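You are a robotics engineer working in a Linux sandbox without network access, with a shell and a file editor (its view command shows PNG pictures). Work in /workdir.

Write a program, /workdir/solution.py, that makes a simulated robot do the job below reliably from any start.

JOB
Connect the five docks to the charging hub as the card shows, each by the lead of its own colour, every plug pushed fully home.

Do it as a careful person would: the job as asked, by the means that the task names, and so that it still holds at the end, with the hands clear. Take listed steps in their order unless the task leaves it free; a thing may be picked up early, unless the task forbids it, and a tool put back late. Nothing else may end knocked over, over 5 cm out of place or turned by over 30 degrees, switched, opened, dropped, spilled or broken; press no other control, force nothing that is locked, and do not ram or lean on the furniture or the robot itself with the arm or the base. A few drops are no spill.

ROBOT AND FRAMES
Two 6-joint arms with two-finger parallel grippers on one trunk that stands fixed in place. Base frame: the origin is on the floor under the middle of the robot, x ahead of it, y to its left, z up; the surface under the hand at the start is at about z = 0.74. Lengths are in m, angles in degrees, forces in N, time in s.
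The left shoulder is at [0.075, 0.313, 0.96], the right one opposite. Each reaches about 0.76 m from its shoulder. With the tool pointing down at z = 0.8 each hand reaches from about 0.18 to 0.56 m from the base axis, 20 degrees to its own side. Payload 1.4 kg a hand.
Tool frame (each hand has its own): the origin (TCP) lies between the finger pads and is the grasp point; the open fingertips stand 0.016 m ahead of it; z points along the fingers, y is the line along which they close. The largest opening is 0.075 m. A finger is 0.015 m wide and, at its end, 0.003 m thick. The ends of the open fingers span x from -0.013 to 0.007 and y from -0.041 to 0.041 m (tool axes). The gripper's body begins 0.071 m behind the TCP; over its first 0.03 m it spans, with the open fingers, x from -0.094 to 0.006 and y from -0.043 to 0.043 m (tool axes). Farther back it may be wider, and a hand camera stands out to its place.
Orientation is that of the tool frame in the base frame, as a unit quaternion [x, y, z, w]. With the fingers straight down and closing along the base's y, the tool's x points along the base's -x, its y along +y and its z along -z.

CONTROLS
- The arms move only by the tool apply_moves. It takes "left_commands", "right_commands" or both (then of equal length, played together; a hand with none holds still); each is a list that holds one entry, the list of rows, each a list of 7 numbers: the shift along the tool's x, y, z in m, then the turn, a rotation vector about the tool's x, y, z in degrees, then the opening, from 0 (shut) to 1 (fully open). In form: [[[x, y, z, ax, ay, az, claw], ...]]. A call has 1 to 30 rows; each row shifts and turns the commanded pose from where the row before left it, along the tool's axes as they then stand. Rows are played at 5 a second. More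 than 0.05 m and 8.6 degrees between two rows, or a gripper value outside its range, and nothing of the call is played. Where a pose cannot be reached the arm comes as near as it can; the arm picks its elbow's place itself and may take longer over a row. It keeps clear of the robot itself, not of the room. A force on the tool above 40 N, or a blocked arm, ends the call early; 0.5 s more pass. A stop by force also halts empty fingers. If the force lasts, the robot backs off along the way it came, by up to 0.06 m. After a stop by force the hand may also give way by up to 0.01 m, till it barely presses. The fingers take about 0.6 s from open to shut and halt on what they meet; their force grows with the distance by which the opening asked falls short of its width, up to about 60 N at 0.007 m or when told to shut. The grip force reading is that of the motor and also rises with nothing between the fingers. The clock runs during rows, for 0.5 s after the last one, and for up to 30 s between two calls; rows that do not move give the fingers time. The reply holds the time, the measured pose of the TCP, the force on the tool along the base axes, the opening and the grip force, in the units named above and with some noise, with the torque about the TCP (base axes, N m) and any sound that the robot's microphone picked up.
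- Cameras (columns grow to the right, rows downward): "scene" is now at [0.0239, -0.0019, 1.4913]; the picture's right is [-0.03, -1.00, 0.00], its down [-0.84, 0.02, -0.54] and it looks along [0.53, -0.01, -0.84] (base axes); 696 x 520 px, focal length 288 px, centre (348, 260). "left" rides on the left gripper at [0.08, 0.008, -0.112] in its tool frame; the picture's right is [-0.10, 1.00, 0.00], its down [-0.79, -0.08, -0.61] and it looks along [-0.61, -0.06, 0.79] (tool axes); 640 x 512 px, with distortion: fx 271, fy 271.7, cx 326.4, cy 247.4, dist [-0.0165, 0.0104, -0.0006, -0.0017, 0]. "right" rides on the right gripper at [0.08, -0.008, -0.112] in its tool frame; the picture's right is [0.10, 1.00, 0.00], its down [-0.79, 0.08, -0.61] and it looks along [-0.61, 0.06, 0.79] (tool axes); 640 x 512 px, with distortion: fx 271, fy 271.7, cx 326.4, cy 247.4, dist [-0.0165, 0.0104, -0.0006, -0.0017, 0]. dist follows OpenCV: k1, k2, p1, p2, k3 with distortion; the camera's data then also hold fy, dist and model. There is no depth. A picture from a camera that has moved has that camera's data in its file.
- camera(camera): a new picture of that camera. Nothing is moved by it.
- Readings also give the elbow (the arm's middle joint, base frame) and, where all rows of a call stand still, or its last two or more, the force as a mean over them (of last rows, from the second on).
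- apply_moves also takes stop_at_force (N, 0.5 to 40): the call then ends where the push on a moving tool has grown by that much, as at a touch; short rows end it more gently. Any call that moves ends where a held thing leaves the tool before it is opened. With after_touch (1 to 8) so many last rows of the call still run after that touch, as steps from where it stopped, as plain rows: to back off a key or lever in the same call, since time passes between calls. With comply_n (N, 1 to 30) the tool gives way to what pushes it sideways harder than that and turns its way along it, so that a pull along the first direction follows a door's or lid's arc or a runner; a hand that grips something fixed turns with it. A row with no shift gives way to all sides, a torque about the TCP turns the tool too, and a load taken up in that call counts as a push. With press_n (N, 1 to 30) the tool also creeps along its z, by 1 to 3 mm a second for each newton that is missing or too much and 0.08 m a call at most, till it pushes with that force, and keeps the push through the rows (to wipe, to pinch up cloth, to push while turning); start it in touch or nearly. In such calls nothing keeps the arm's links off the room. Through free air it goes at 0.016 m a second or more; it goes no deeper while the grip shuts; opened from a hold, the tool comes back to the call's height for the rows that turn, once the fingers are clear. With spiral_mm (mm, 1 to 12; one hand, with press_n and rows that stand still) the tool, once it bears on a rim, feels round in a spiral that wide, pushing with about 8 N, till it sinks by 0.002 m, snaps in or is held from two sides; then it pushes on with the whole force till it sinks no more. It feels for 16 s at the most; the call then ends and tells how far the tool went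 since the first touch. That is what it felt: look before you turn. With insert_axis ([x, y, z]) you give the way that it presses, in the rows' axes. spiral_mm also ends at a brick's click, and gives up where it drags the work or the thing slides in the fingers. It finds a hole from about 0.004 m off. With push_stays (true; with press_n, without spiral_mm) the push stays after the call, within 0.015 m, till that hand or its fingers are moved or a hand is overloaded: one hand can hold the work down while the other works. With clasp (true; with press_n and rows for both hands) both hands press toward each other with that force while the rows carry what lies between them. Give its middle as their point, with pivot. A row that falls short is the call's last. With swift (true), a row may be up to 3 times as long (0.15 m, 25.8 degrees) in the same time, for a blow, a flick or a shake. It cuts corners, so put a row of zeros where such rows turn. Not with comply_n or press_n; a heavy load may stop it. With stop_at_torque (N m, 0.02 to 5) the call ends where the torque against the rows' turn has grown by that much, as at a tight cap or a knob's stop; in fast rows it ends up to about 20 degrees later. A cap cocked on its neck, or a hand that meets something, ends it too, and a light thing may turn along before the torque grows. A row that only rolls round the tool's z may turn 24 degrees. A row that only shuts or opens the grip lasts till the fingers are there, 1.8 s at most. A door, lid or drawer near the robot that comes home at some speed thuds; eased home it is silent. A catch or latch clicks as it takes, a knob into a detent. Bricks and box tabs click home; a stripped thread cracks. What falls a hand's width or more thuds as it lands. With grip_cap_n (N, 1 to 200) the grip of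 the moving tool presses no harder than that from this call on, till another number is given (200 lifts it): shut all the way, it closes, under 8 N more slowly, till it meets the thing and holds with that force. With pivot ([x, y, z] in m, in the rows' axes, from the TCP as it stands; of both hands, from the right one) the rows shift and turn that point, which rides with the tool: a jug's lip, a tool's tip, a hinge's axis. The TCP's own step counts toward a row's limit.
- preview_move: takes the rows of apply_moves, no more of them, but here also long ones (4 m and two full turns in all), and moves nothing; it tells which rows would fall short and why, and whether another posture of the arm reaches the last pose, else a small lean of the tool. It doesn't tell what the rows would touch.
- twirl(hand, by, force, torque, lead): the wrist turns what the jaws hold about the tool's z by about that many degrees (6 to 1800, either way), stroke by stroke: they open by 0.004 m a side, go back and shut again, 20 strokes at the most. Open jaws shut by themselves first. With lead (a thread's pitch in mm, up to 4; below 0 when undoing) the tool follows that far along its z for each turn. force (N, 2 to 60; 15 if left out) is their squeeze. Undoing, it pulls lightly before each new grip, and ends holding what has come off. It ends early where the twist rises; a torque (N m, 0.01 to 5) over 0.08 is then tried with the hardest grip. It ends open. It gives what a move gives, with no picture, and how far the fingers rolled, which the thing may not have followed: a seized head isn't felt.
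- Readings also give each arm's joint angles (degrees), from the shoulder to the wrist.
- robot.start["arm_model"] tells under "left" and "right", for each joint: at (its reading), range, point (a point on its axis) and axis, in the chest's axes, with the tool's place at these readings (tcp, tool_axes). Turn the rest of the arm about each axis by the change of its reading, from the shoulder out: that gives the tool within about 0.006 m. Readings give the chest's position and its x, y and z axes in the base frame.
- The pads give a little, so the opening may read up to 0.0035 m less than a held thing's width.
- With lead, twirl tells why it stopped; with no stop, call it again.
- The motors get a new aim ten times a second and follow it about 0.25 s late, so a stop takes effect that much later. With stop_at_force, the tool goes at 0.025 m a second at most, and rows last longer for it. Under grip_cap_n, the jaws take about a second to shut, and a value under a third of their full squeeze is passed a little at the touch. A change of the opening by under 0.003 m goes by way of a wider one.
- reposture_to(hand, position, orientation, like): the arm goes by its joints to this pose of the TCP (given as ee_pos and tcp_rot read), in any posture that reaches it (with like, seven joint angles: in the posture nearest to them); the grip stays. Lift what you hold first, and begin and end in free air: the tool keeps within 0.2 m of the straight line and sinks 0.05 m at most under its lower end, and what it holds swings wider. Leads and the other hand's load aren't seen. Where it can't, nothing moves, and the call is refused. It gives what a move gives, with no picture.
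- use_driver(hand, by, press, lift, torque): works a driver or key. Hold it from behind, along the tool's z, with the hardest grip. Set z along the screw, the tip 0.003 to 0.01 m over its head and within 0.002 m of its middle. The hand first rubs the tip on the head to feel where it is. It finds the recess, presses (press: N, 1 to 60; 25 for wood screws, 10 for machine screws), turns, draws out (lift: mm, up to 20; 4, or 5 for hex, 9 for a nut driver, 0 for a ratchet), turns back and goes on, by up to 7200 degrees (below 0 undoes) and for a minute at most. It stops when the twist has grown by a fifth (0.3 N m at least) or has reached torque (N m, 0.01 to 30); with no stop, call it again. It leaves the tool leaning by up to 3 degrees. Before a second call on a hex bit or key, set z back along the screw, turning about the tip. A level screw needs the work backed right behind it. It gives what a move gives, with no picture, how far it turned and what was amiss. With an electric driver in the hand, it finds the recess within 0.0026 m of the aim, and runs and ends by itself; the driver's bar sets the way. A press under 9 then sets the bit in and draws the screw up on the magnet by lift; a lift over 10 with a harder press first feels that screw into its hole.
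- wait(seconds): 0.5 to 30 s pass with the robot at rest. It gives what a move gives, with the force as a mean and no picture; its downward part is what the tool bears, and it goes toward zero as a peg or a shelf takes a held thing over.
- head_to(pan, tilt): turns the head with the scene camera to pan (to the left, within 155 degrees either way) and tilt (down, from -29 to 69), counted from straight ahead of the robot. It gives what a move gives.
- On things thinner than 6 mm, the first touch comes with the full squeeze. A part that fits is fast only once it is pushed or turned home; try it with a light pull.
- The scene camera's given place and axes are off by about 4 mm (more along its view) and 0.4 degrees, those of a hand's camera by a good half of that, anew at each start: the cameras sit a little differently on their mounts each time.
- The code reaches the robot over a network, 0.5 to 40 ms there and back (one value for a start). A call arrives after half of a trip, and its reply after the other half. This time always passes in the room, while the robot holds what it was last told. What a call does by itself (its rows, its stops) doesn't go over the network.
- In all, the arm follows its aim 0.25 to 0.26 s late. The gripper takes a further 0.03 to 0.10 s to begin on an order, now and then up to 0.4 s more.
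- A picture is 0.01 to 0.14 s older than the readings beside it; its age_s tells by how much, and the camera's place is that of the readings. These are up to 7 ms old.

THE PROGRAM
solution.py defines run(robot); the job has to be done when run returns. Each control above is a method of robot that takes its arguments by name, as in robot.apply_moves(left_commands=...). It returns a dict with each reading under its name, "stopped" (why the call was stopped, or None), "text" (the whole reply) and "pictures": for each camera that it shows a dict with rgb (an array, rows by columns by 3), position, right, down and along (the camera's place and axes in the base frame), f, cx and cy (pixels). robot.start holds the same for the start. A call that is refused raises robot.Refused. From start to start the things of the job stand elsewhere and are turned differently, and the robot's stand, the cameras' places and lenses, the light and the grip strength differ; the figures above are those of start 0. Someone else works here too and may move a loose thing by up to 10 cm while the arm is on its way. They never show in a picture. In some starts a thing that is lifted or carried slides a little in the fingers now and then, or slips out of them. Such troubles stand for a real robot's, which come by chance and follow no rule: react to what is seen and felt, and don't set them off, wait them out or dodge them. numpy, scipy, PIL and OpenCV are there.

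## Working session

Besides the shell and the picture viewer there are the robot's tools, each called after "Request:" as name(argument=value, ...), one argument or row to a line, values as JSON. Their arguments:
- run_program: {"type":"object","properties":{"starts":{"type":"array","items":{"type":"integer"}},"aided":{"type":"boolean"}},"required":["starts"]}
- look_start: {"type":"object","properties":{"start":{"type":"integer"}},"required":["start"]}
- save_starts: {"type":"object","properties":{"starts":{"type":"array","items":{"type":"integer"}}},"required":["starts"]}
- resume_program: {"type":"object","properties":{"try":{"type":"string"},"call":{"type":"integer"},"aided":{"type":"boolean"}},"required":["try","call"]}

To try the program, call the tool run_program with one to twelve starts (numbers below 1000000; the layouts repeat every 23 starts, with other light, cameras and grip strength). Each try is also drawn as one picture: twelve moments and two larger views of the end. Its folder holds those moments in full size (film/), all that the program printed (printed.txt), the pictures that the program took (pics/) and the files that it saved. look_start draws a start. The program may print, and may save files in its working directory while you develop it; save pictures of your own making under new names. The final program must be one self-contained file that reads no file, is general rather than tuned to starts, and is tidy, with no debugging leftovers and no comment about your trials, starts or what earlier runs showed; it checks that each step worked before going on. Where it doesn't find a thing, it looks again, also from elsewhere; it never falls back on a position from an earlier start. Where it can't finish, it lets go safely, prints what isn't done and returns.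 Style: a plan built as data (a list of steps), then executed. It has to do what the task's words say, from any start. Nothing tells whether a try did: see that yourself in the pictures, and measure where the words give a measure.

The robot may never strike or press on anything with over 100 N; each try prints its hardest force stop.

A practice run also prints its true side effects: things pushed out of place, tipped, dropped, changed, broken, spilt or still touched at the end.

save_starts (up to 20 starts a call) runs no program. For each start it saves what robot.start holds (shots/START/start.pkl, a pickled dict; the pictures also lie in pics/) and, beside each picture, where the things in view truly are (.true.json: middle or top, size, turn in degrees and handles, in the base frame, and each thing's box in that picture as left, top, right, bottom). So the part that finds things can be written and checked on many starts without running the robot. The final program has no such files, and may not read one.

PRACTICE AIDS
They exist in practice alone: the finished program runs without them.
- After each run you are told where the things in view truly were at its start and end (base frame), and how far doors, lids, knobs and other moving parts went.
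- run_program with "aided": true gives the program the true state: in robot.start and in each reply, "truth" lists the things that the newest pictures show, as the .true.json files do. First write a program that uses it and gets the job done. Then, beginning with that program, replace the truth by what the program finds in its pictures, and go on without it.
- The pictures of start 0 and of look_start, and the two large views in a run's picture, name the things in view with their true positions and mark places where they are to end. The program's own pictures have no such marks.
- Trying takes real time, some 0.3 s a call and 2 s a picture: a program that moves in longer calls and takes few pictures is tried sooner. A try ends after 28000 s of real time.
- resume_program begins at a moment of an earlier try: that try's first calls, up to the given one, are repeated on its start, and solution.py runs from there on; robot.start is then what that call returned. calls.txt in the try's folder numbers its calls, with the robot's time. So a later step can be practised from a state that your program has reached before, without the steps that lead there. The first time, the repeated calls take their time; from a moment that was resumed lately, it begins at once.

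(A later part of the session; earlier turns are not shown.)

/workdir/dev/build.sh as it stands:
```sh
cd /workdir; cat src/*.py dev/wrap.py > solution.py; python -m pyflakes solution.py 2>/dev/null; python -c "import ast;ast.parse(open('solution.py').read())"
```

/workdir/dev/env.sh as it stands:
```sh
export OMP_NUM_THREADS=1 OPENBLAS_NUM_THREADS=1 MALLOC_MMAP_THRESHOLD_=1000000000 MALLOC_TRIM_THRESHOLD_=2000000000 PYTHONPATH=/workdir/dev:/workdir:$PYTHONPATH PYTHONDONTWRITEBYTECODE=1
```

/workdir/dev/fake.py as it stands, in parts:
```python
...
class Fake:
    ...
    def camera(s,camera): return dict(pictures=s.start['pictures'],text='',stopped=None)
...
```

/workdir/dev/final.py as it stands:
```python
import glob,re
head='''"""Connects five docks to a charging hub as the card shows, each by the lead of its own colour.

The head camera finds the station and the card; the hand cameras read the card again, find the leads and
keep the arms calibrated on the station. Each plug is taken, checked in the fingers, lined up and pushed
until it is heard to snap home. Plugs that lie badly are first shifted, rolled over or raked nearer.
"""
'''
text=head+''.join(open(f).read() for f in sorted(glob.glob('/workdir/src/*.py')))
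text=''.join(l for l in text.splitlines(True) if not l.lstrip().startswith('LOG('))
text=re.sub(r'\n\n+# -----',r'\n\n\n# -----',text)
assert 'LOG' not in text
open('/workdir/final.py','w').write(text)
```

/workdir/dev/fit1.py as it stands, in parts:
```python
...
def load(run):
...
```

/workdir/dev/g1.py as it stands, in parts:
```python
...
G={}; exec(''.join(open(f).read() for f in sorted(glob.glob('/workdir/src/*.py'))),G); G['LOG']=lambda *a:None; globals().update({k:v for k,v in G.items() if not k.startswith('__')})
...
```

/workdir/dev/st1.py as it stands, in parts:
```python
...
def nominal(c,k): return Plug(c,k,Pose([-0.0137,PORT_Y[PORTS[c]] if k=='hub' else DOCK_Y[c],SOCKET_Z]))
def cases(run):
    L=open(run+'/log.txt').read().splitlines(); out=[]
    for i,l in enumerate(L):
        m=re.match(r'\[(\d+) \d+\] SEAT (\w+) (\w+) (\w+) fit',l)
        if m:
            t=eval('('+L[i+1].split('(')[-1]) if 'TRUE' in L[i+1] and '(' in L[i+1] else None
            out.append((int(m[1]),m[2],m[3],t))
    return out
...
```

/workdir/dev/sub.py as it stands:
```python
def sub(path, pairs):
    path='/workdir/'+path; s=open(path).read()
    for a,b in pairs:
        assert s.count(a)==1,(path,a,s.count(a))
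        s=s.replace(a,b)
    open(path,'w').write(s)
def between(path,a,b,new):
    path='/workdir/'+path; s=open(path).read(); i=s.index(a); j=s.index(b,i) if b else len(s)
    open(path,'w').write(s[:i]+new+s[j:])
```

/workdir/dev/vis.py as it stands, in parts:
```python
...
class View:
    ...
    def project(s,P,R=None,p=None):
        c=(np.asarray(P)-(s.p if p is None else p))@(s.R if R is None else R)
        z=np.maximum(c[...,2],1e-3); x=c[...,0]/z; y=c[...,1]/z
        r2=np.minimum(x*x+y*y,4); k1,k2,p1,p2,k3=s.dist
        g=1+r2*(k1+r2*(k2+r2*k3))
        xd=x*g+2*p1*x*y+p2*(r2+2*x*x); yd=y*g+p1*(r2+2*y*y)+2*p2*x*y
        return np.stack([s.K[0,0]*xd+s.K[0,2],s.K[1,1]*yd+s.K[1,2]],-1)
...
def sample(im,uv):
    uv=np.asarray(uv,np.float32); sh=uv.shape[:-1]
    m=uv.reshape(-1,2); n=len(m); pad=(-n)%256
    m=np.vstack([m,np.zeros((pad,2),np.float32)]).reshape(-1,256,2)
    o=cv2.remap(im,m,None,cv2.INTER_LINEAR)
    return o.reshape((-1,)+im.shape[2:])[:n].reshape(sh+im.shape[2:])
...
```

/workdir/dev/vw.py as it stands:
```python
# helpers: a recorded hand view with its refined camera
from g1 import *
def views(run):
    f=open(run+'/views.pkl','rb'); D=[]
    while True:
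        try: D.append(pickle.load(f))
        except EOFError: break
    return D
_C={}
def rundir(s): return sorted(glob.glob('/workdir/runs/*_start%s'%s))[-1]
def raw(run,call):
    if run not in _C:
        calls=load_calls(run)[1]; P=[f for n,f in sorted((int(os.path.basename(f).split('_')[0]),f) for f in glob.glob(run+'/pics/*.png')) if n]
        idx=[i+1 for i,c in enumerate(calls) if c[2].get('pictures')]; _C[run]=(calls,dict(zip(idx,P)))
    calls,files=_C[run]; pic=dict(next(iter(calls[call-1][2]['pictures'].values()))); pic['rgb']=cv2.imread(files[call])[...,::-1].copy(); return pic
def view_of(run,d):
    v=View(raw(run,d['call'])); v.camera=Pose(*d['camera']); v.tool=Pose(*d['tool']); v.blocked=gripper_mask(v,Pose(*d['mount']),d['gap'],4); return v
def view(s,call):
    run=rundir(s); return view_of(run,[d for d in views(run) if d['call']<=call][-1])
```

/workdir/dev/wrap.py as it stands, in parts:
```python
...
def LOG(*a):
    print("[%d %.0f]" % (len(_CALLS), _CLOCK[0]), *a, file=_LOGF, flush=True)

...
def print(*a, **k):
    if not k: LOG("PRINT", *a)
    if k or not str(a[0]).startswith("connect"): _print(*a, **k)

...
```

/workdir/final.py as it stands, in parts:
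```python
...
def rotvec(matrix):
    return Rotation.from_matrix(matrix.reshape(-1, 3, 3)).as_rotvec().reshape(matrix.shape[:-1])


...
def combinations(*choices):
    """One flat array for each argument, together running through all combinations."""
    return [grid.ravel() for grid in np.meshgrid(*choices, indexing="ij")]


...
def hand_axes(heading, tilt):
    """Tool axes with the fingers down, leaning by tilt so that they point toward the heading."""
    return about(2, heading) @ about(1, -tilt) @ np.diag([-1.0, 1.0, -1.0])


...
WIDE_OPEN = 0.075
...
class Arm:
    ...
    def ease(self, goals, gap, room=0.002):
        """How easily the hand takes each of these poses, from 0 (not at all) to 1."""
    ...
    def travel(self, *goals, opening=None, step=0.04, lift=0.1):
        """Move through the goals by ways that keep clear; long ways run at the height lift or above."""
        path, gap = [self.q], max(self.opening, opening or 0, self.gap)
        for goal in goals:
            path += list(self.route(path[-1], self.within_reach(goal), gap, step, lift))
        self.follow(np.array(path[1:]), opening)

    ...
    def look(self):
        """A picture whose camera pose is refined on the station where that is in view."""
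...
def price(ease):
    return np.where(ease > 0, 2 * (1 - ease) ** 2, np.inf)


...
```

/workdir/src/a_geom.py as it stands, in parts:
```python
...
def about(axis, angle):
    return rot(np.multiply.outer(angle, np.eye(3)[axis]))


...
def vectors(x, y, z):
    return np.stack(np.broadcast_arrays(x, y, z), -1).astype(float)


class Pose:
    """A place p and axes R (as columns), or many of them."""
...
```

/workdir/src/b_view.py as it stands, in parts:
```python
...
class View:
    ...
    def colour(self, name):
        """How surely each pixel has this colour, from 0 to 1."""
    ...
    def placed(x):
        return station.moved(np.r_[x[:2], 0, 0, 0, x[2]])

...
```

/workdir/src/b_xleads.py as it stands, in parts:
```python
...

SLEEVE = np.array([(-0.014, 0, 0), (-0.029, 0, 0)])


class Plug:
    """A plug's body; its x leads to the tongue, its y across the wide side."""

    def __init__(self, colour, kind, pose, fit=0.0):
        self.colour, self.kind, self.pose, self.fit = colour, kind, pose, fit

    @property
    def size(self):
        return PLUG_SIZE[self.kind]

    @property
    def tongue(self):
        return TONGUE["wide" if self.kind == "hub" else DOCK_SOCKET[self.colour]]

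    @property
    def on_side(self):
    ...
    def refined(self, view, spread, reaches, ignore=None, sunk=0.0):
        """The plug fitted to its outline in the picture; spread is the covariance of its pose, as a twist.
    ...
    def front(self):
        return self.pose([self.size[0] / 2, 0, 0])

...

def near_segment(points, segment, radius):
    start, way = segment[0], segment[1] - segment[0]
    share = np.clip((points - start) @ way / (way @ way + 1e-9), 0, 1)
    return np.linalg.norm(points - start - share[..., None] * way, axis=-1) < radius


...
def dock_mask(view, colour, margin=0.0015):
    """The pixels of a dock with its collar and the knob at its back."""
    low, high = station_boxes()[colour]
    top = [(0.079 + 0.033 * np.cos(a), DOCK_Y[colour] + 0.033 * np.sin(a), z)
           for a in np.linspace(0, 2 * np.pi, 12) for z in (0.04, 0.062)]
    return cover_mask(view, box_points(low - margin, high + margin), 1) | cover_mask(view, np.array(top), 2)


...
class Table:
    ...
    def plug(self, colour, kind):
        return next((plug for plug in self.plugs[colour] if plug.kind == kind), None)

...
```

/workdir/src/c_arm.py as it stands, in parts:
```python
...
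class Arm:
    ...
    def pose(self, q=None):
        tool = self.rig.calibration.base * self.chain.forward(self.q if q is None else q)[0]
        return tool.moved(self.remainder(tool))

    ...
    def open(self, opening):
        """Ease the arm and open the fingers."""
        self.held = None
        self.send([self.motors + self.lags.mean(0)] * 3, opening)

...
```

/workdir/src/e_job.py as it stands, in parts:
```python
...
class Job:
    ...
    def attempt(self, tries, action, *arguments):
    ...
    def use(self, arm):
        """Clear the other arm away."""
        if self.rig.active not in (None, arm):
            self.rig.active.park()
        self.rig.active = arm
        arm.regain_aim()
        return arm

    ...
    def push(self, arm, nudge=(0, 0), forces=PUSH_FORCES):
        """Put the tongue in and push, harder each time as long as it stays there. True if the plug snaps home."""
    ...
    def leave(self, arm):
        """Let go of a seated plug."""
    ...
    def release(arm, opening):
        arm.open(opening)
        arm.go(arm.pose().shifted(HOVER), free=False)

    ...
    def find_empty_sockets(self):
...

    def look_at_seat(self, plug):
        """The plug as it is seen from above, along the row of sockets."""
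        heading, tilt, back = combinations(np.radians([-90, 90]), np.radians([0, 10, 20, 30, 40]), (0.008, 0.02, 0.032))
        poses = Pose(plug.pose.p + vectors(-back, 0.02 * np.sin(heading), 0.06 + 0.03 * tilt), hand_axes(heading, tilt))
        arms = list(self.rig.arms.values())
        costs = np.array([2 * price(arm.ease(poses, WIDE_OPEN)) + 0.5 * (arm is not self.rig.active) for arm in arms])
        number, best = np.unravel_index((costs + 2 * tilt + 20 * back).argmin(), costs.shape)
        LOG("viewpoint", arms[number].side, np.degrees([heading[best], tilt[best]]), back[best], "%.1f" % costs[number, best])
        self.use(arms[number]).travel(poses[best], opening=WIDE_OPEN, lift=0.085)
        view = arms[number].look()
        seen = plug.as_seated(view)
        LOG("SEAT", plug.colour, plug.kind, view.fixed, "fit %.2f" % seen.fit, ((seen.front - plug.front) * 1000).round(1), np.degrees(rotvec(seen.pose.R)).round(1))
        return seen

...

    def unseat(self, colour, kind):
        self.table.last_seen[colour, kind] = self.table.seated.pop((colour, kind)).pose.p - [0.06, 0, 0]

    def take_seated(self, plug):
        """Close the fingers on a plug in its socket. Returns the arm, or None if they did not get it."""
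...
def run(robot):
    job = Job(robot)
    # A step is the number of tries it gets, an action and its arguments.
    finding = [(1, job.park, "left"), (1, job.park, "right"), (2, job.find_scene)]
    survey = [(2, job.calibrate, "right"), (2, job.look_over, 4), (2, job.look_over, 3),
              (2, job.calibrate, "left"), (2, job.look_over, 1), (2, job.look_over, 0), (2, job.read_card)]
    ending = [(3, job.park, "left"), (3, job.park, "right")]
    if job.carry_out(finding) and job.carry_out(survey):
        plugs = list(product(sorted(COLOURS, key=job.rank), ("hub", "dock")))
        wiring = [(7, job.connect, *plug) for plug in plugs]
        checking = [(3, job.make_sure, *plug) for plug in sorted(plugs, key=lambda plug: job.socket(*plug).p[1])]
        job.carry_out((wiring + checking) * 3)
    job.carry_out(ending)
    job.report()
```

View /workdir/dev/v.png

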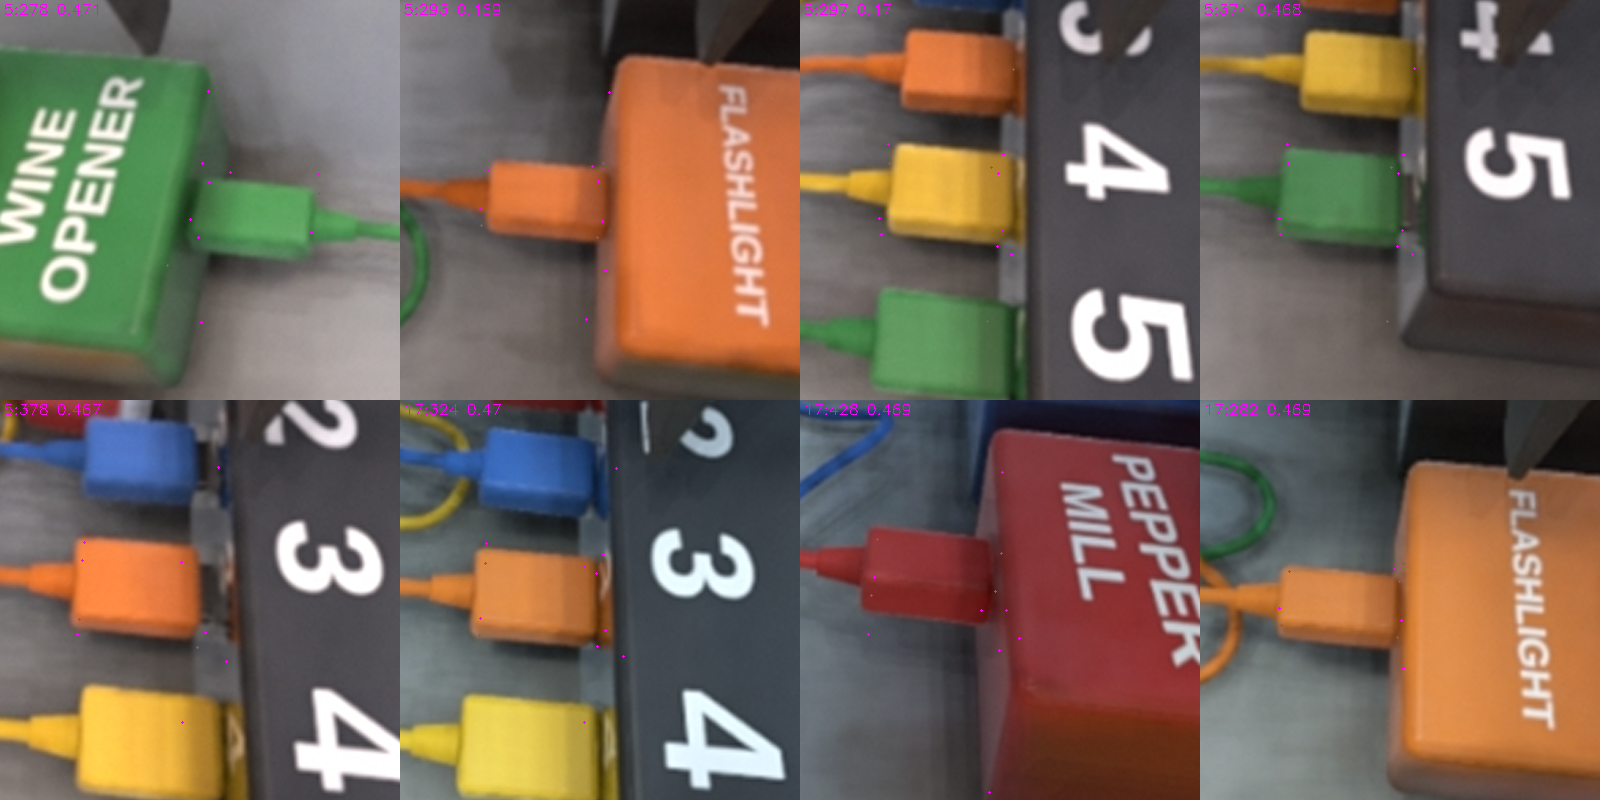

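```bash
cd /workdir; . dev/env.sh; cd dev; cat > st2.py <<'E'
from st1 import *
def as_seated(self, view):
    spread = np.diag([0.003, 0.003, 0.0015, 0.03, 0.04, 0.08]) ** 2
    fits = [self.placed(self.pose * Pose([-out, side, 0], about(2, yaw))).refined(view, spread, (6, 3, 2), dock_mask(view, self.colour))
            for out, side, yaw in [(0,0,0),(0.004,0,0),(0,-0.003,0.15),(0,0.003,-0.15)]]
    return max(fits, key=lambda fitted: fitted.fit)
R=[]
for s in sys.argv[1:]:
    run=rundir(s)
    for call,c,k,t in cases(run):
        v=view(s,call); plug=nominal(c,k); seen=as_seated(plug,v)
        a,y=np.meshgrid(np.arange(-0.002,0.0031,0.0005),np.linspace(-0.002,0.002,5))
        uv=v.project(seen.pose(vectors(0.0137+a,y,0.003)))
        prof=sample(v.colour(c),uv).mean(0)
        chroma=sample(np.ptp(v.image,axis=2),uv).mean(0); chroma/=chroma[0]
        home=0.470 if k=='hub' else 0.471 if c in('yellow','green') else 0.469
        R.append((round((home-t[0][0])*1000),k,s,call,c,seen.fit,np.degrees(seen.pose.yaw),t[1]+90,prof,chroma,(seen.front-plug.front)*1000))
pickle.dump(R,open('st2.pkl','wb'))
np.set_printoptions(linewidth=200,suppress=True)
for kind in('hub','dock'):
    H=[r for r in R if r[0]<=0 and r[1]==kind]
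    print(kind,len(H),'fit',np.percentile([r[5] for r in H],[0,5,50]).round(2),'yawerr',np.percentile([r[6]-r[7] for r in H],[0,5,50,95,100]).round(1))
    for j in (8,9):
        for p in (0,5,50): print('  ',p,np.percentile([r[j] for r in H],p,axis=0).round(2))
for r in sorted(R,key=lambda r:r[:2]):
    if r[0]>0: print(*r[:5],'%.2f %.1f/%.0f'%r[5:8],(r[8][2:9]*10).round().astype(int),r[9][2:9].round(2))
E
python st2.py 5 17 8 14
```

```text
hub 63 fit [0.58 0.62 0.71] yawerr [-1.8 -0.9 -0.   0.7  1.1]
   0 [0.86 0.52 0.71 0.81 0.7  0.34 0.1  0.   0.   0.   0.  ]
   5 [1.   1.   1.   1.   1.   0.92 0.72 0.59 0.26 0.17 0.04]
   50 [1.   1.   1.   1.   1.   1.   1.   0.97 0.87 0.8  0.89]
   0 [1.   0.93 0.87 0.76 0.54 0.28 0.11 0.04 0.02 0.03 0.02]
   5 [1.   0.96 0.91 0.81 0.67 0.51 0.38 0.31 0.3  0.22 0.14]
   50 [1.   0.98 0.95 0.89 0.79 0.67 0.56 0.5  0.5  0.53 0.57]
dock 43 fit [0.81 0.87 0.93] yawerr [-0.6 -0.5  0.2  1.   1.8]
   0 [1.   1.   1.   1.   1.   1.   1.   0.99 1.   1.   1.  ]
   5 [1. 1. 1. 1. 1. 1. 1. 1. 1. 1. 1.]
   50 [1. 1. 1. 1. 1. 1. 1. 1. 1. 1. 1.]
   0 [1.   0.95 0.88 0.8  0.72 0.67 0.62 0.65 0.66 0.7  0.77]
   5 [1.   0.95 0.9  0.83 0.77 0.69 0.66 0.66 0.67 0.71 0.77]
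   50 [1.   0.97 0.94 0.89 0.84 0.78 0.74 0.71 0.76 0.82 0.92]
1 dock 8 403 red 0.92 -11.6/-12 [10 10 10 10 10 10 10] [0.96 0.9  0.81 0.68 0.57 0.52 0.52]
1 dock 8 712 yellow 0.93 0.6/0 [10 10 10 10 10 10 10] [0.93 0.88 0.83 0.77 0.76 0.81 0.91]
1 dock 14 437 red 0.87 -10.5/-12 [10 10 10 10 10 10 10] [0.95 0.88 0.8  0.7  0.63 0.6  0.62]
1 hub 17 298 yellow 0.86 -0.8/-1 [10 10 10  6  2  0  0] [0.92 0.8  0.61 0.39 0.22 0.12 0.1 ]
1 hub 8 358 green 0.87 -12.5/-13 [10 10  9  3  0  0  0] [0.91 0.76 0.53 0.27 0.1  0.05 0.05]
1 hub 14 392 orange 0.93 -10.7/-11 [10 10 10 10  6  1  0] [0.95 0.87 0.71 0.49 0.27 0.12 0.04]
2 dock 5 369 green 0.95 3.1/3 [10 10 10  9  8  7  8] [0.9  0.8  0.66 0.51 0.39 0.32 0.32]
2 dock 5 467 green 0.94 3.0/3 [10 10 10  8  6  4  5] [0.91 0.82 0.68 0.52 0.37 0.28 0.27]
2 dock 8 639 orange 0.93 14.6/15 [10 10 10  8  4  3  4] [0.91 0.79 0.61 0.42 0.27 0.22 0.25]
2 hub 5 374 green 0.89 0.6/1 [10 10  7  2  0  0  0] [0.87 0.73 0.55 0.36 0.24 0.19 0.2 ]
2 hub 5 472 green 0.90 0.7/1 [10  9  7  3  0  0  0] [0.88 0.75 0.57 0.38 0.22 0.19 0.17]
2 hub 8 675 orange 0.91 8.5/8 [10 10 10  9  6  1  0] [0.96 0.88 0.72 0.5  0.29 0.13 0.05]
3 dock 14 452 blue 0.86 0.2/1 [10 10 10 10 10  9  6] [0.91 0.83 0.72 0.58 0.42 0.3  0.22]
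3 hub 5 378 orange 0.89 0.7/1 [10 10 10  9  7  3  0] [0.91 0.81 0.66 0.47 0.29 0.16 0.08]
3 hub 5 392 blue 0.75 -0.8/0 [10 10 10  9  5  1  0] [0.9  0.83 0.73 0.56 0.36 0.17 0.05]
3 hub 8 389 blue 0.86 -0.7/1 [10 10 10 10  7  2  0] [0.92 0.86 0.74 0.56 0.34 0.17 0.06]
3 hub 8 689 blue 0.84 -0.6/0 [10 10 10 10  7  2  0] [0.94 0.88 0.78 0.6  0.38 0.19 0.07]
4 dock 14 423 yellow 0.91 0.4/-1 [10 10  9  6  4  3  3] [0.84 0.71 0.54 0.38 0.28 0.24 0.23]
14 dock 8 394 yellow 0.18 -6.8/-3 [ 5  6  7  9 10 10 10] [1.14 1.31 1.52 1.78 2.07 2.36 2.56]
19 hub 8 372 yellow 0.00 0.0/2 [0 0 0 0 0 0 0] [0.77 0.46 1.4  2.32 3.08 3.64 4.01]
21 hub 5 410 red 0.01 8.7/-7 [0 0 0 0 0 0 0] [1.16 1.09 1.08 1.09 1.14 1.2  1.3 ]
```

```bash
cd /workdir; . dev/env.sh; cd dev; python - <<'E'
import pickle,numpy as np
R=pickle.load(open('st2.pkl','rb'))
H=sorted([r for r in R if r[0]<=0 and r[1]=='hub'],key=lambda r:r[9][7:9].mean())
for r in H[:9]: print(*r[:5],'%.2f %.1f/%.0f'%r[5:8],r[9].round(2))
import subprocess
subprocess.run(['python','st1.py']+['%s:%d'%(r[2],r[3]) for r in H[:4]])
E
```

```text
0 hub 17 310 yellow 0.75 1.1/1 [1.   0.93 0.87 0.76 0.54 0.28 0.11 0.04 0.02 0.03 0.02]
0 hub 14 267 green 0.65 0.6/0 [1.   1.02 1.11 1.1  0.93 0.61 0.3  0.13 0.08 0.08 0.06]
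0 hub 8 655 yellow 0.82 5.5/5 [1.   0.98 0.93 0.82 0.65 0.45 0.29 0.21 0.25 0.36 0.44]
0 hub 5 301 blue 0.61 -0.8/0 [1.   0.98 0.94 0.86 0.73 0.57 0.41 0.31 0.3  0.35 0.43]
0 hub 5 408 blue 0.65 0.2/0 [1.   0.97 0.94 0.88 0.79 0.66 0.5  0.36 0.29 0.31 0.37]
0 hub 14 406 blue 0.72 -2.1/-2 [1.   0.98 0.94 0.87 0.75 0.61 0.45 0.34 0.32 0.34 0.39]
0 hub 8 286 red 0.69 -1.5/-1 [1.   0.97 0.91 0.81 0.67 0.5  0.38 0.34 0.36 0.41 0.46]
0 hub 14 420 red 0.76 -1.0/-1 [1.   0.98 0.94 0.87 0.75 0.59 0.46 0.37 0.35 0.35 0.42]
0 hub 14 303 red 0.74 -1.2/-1 [1.   0.99 0.97 0.91 0.8  0.65 0.5  0.4  0.35 0.34 0.4 ]
```

View /workdir/dev/v.png

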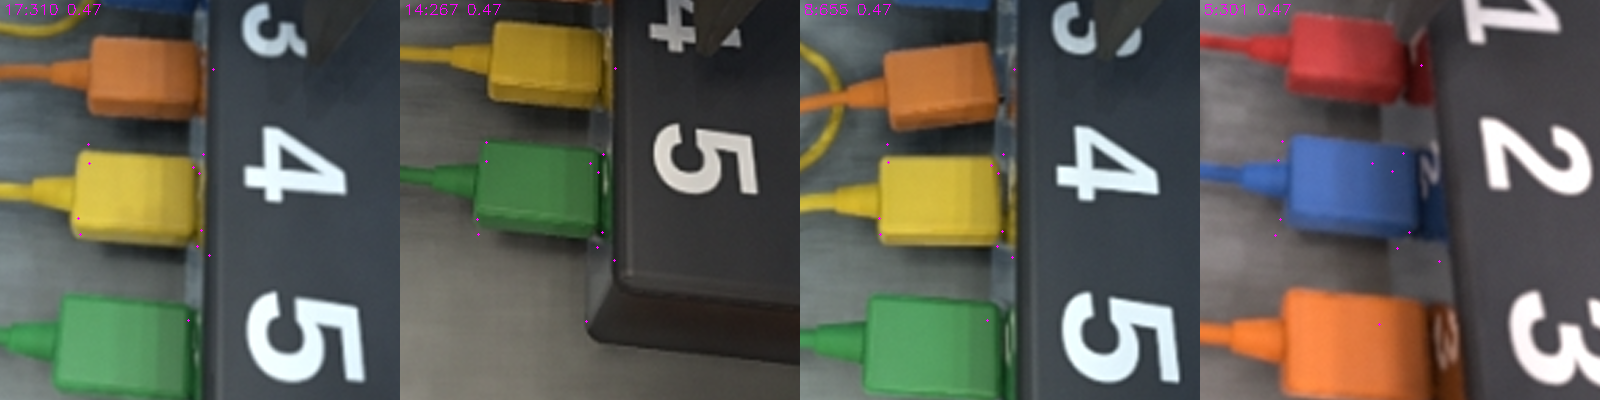

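```bash
cd /workdir; . dev/env.sh; cd dev; python - <<'E'
from sub import *
between('src/b_xleads.py','    @property\n    def front(self):','\n\ndef near_segment','''    def as_seated(self, view):
        """The plug as a picture from above shows it in its socket, where it may stand out or lean."""
        spread, ignore = np.diag([0.003, 0.003, 0.0015, 0.03, 0.04, 0.08]) ** 2, dock_mask(view, self.colour)
        guesses = [self.placed(self.pose * Pose([-out, -0.02 * yaw, 0], about(2, yaw)))
                   for out, yaw in ((0, 0), (0.004, 0), (0, 0.15), (0, -0.15))]
        return max((guess.refined(view, spread, (6, 3, 2), ignore) for guess in guesses), key=lambda seen: seen.fit)

    def looks_home(self, view):
        """Is it straight, and does its colour run on into its dock or its mirror image, with no bare tongue between?"""
        half = self.size / 2
        ahead, across = np.meshgrid([-0.002, 0.0015, 0.002], np.linspace(-1, 1, 9) * (half[1] - 0.003))
        chroma = sample(np.ptp(view.image, axis=2), view.project(self.pose(vectors(half[0] + ahead, across, 0.003))))
        LOG("   chroma %.2f" % (chroma[:, 1:].mean() / chroma[:, 0].mean()))
        return abs(self.pose.yaw) < 0.09 and chroma[:, 1:].mean() > SEAM[self.kind] * chroma[:, 0].mean()
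''')
sub('src/b_xleads.py',[('''(-0.029, 0, 0)])
''','''(-0.029, 0, 0)])
# The least share of a plug's colour that shows just ahead of it when it is home.
SEAM = {"hub": 0.28, "dock": 0.55}
''')])
E
cat > st2.py <<'E'
from st1 import *
import g1
R=[]
for s in sys.argv[1:]:
    run=rundir(s)
    for call,c,k,t in cases(run):
        v=view(s,call); plug=nominal(c,k); seen=plug.as_seated(v); got=[]
        g1.G['LOG']=lambda a:got.append(float(a.split()[1])); ok=seen.looks_home(v)
        home=0.470 if k=='hub' else 0.471 if c in('yellow','green') else 0.469
        R.append((round((home-t[0][0])*1000),k,s,call,c,seen.fit,np.degrees(seen.pose.yaw),t[1]+90,got[0],ok,v.camera.p[0]*1000))
for kind in('hub','dock'):
    H=sorted([r for r in R if r[0]<=0 and r[1]==kind],key=lambda r:r[8])
    print(kind,len(H),[(r[8],round(r[10])) for r in H[:12]],np.median([r[8] for r in H]))
for r in sorted(R,key=lambda r:r[:2]):
    if r[0]>0: print(*r[:5],'%.2f %.1f/%.0f'%r[5:8],r[8],r[9],round(r[10]))
E
python st2.py 5 17 8 14
```

```text
hub 63 [(0.03, -12), (0.1, -18), (0.28, -16), (0.31, -42), (0.36, -41), (0.38, -40), (0.38, -12), (0.39, -13), (0.39, -42), (0.39, -43), (0.39, -41), (0.39, -41)] 0.51
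dock 43 [(0.67, -43), (0.67, -40), (0.67, -40), (0.68, -40), (0.68, -45), (0.69, -43), (0.7, -44), (0.7, -45), (0.7, -44), (0.7, -42), (0.71, -44), (0.71, -46)] 0.76
1 dock 8 403 red 0.92 -11.6/-12 0.51 False -40
1 dock 8 712 yellow 0.93 0.6/0 0.88 True -17
1 dock 14 437 red 0.87 -10.5/-12 0.59 False -37
1 hub 17 298 yellow 0.86 -0.8/-1 0.13 False -14
1 hub 8 358 green 0.87 -12.5/-13 0.1 False -18
1 hub 14 392 orange 0.93 -10.7/-11 0.09 False -31
2 dock 5 369 green 0.95 3.1/3 0.33 False -41
2 dock 5 467 green 0.94 3.0/3 0.3 False -41
2 dock 8 639 orange 0.93 14.6/15 0.27 False -18
2 hub 5 374 green 0.89 0.6/1 0.17 False -15
2 hub 5 472 green 0.90 0.7/1 0.15 False -17
2 hub 8 675 orange 0.91 8.5/8 0.08 False -30
3 dock 14 452 blue 0.86 0.2/1 0.27 False -43
3 hub 5 378 orange 0.89 0.7/1 0.12 False -29
3 hub 5 392 blue 0.75 -0.8/0 0.12 False -41
3 hub 8 389 blue 0.86 -0.7/1 0.11 False -41
3 hub 8 689 blue 0.84 -0.6/0 0.12 False -43
4 dock 14 423 yellow 0.91 0.4/-1 0.27 False -15
14 dock 8 394 yellow 0.18 -6.8/-3 2.44 False -19
19 hub 8 372 yellow 0.00 0.0/2 4.42 True -17
21 hub 5 410 red 0.01 8.7/-7 1.18 False -37
```

```bash
cd /workdir; . dev/env.sh; cd dev; python - <<'E'
from sub import *
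sub('src/b_xleads.py',[('"hub": 0.28, "dock": 0.55','"hub": 0.24, "dock": 0.5'),
('"""Is it straight, and does its colour run on into its dock or its mirror image, with no bare tongue between?"""','"""Is it straight, and does its colour run on into its dock or its mirror image, with no tongue between?"""')])
between('src/e_job.py','    def look_at_seat(self, plug):','    def unseat','''    def look_down_on(self, plug):
        """A picture of a seated plug from above, along the row of sockets."""
        heading, tilt, back = combinations(np.radians([-90, 90]), np.radians([0, 10, 20, 30, 40]), (0.02, 0.032))
        poses = Pose(plug.pose.p + vectors(-back, 0.02 * np.sin(heading), 0.06 + 0.03 * tilt), hand_axes(heading, tilt))
        arms = list(self.rig.arms.values())
        costs = np.array([2 * price(arm.ease(poses, WIDE_OPEN)) + 0.5 * (arm is not self.rig.active) for arm in arms])
        number, best = np.unravel_index((costs + 2 * tilt + 10 * back).argmin(), costs.shape)
        LOG("viewpoint", arms[number].side, np.degrees([heading[best], tilt[best]]), back[best], "%.1f" % costs[number, best])
        self.use(arms[number]).travel(poses[best], opening=WIDE_OPEN, lift=0.085)
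        return arms[number].look()

    def make_sure(self, colour, kind):
        """Look at a seated plug, and press it in again if a cable has drawn it out or askew. True if it was home."""
        plug = self.table.seated.get((colour, kind))
        if not plug or (colour, kind) in self.seen_home:
            return True
        view = self.look_down_on(plug)
        seen = plug.as_seated(view)
        there, short = seen.fit > 0.35, (plug.pose.p - seen.pose.p)[0] > (0.002 if view.fixed else 0.0045)
        LOG("SEAT", plug.colour, plug.kind, view.fixed, "fit %.2f" % seen.fit, ((seen.pose.p - plug.pose.p) * 1000).round(1), np.degrees(rotvec(seen.pose.R)).round(1))
        if there and not short and seen.looks_home(view):
            self.seen_home.add((colour, kind))
            return True
        arm = self.take_seated(plug.leaning(seen) if there else plug)
        if arm:
            self.push(arm)
            self.leave(arm)
        elif not there:
            self.unseat(colour, kind)
        return False

''')
sub('src/b_xleads.py',[('''    def looks_home(self''','''    def leaning(self, seen):
        """The seated plug, turned about its socket as far as it is seen to be."""
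        half = np.array([self.size[0] / 2, 0, 0])
        return self.placed(self.pose * Pose(half, about(2, seen.pose.yaw)) * Pose(-half - [0.002, 0, 0]))

    def looks_home(self''')])
sub('src/e_job.py',[('(wiring + checking) * 3','(wiring + checking) * 4')])
E
sh build.sh; cd ..; mkdir -p old/v21; cp src/*.py old/v21/; python dev/final.py; awk 'length>120' final.py; python -m pyflakes final.py; sed -n '/# Making sure/,$p' final.py
```

```text
    # Making sure

    def best_arm(self, socket):
        """The arm and the tilt that suit a socket best."""
        _, side, tilt = min((cost + 0.5 * (arm is not self.rig.active), side, tilt)
                            for side, arm in self.rig.arms.items()
                            for cost, tilt in zip(socket_cost(arm, socket) + tilt_cost(TILTS), TILTS))
        return self.use(self.rig.arms[side]), tilt

    def some_came_out(self):
        return self.rig.snaps - self.rig.pops < len(self.table.seated)

    def check_sounds(self):
        """After a pop, look for empty sockets; if that does not explain it, look at one plug after another."""
        if self.some_came_out():
            self.seen_home.clear()
            self.find_empty_sockets()
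        for key in reversed(list(self.table.seated)):
            if self.some_came_out():
                self.make_sure(*key)
        self.rig.pops = self.rig.snaps - len(self.table.seated)

    def find_empty_sockets(self):
        for y in sorted((-0.182, 0, 0.222), key=lambda y: y * (-self.rig.active.sign if self.rig.active else 1)):
            arm, _ = self.best_arm(Pose([0, y, SOCKET_Z]))
            arm.travel(Pose([-0.04, y, 0.1], hand_axes(0, np.radians(20))), opening=0)
            view = arm.look()
            for place in station_marks(view, view.camera, 2)[:, :3]:
                for key in list(self.table.seated):
                    if np.allclose(place, self.socket(*key).p):
                        self.unseat(*key)

    def look_down_on(self, plug):
        """A picture of a seated plug from above, along the row of sockets."""
        heading, tilt, back = combinations(np.radians([-90, 90]), np.radians([0, 10, 20, 30, 40]), (0.02, 0.032))
        poses = Pose(plug.pose.p + vectors(-back, 0.02 * np.sin(heading), 0.06 + 0.03 * tilt), hand_axes(heading, tilt))
        arms = list(self.rig.arms.values())
        costs = np.array([2 * price(arm.ease(poses, WIDE_OPEN)) + 0.5 * (arm is not self.rig.active) for arm in arms])
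        number, best = np.unravel_index((costs + 2 * tilt + 10 * back).argmin(), costs.shape)
        self.use(arms[number]).travel(poses[best], opening=WIDE_OPEN, lift=0.085)
        return arms[number].look()

    def make_sure(self, colour, kind):
        """Look at a seated plug, and press it in again if a cable has drawn it out or askew. True if it was home."""
        plug = self.table.seated.get((colour, kind))
        if not plug or (colour, kind) in self.seen_home:
            return True
        view = self.look_down_on(plug)
        seen = plug.as_seated(view)
        there, short = seen.fit > 0.35, (plug.pose.p - seen.pose.p)[0] > (0.002 if view.fixed else 0.0045)
        if there and not short and seen.looks_home(view):
            self.seen_home.add((colour, kind))
            return True
        arm = self.take_seated(plug.leaning(seen) if there else plug)
        if arm:
            self.push(arm)
            self.leave(arm)
        elif not there:
            self.unseat(colour, kind)
        return False

    def unseat(self, colour, kind):
        self.table.last_seen[colour, kind] = self.table.seated.pop((colour, kind)).pose.p - [0.06, 0, 0]

    def take_seated(self, plug):
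        """Close the fingers on a plug in its socket. Returns the arm, or None if they did not get it."""
        arm, tilt = self.best_arm(self.socket(plug.colour, plug.kind))
        pose, opening = grip_pose(plug.pose.p, plug.pose.yaw, tilt, 0.005, SOCKET_Z - 0.006), plug.size[1] + 0.01
        arm.travel(pose.shifted(HOVER), opening=opening)
        arm.look()
        arm.close_in(pose.shifted(0.015 * UP), 0.015 * UP, 0.002)
        arm.go(pose, step=0.005, free=False)
        arm.close()
        if not plug.fills(arm.gap):
            return self.release(arm, opening)
        arm.held = plug.placed(arm.pose().inv() * plug.pose)
        arm.held.pose.p[1] = 0
        return arm


def run(robot):
    job = Job(robot)
    # A step is the number of tries it gets, an action and its arguments.
    finding = [(1, job.park, "left"), (1, job.park, "right"), (2, job.find_scene)]
    survey = [(2, job.calibrate, "right"), (2, job.look_over, 4), (2, job.look_over, 3),
              (2, job.calibrate, "left"), (2, job.look_over, 1), (2, job.look_over, 0), (2, job.read_card)]
    ending = [(3, job.park, "left"), (3, job.park, "right")]
    if job.carry_out(finding) and job.carry_out(survey):
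        plugs = list(product(sorted(COLOURS, key=job.rank), ("hub", "dock")))
        wiring = [(7, job.connect, *plug) for plug in plugs]
        checking = [(3, job.make_sure, *plug) for plug in sorted(plugs, key=lambda plug: job.socket(*plug).p[1])]
        job.carry_out((wiring + checking) * 4)
    job.carry_out(ending)
    job.report()
python3.13: No module named pyflakes
```

```bash
cd /workdir; . dev/env.sh; cd dev; python - <<'E'
from sub import *
sub('src/e_job.py',[('''            self.find_empty_sockets()
''','''            self.attempt(1, self.find_empty_sockets)
'''),('''                self.make_sure(*key)
''','''                self.attempt(1, self.make_sure, *key)
'''),('''            return self.release(arm, opening)
''','''            self.release(arm, opening)
            return None
''')])
sub('dev/final.py',[('''rolled over or raked nearer.
''','''rolled over or raked nearer.
At the end each plug is looked at from above, and pressed in again if it is not fully home.
''')])
E
sh build.sh; cp ../src/*.py ../old/v21/
```

```text
(no output)
```

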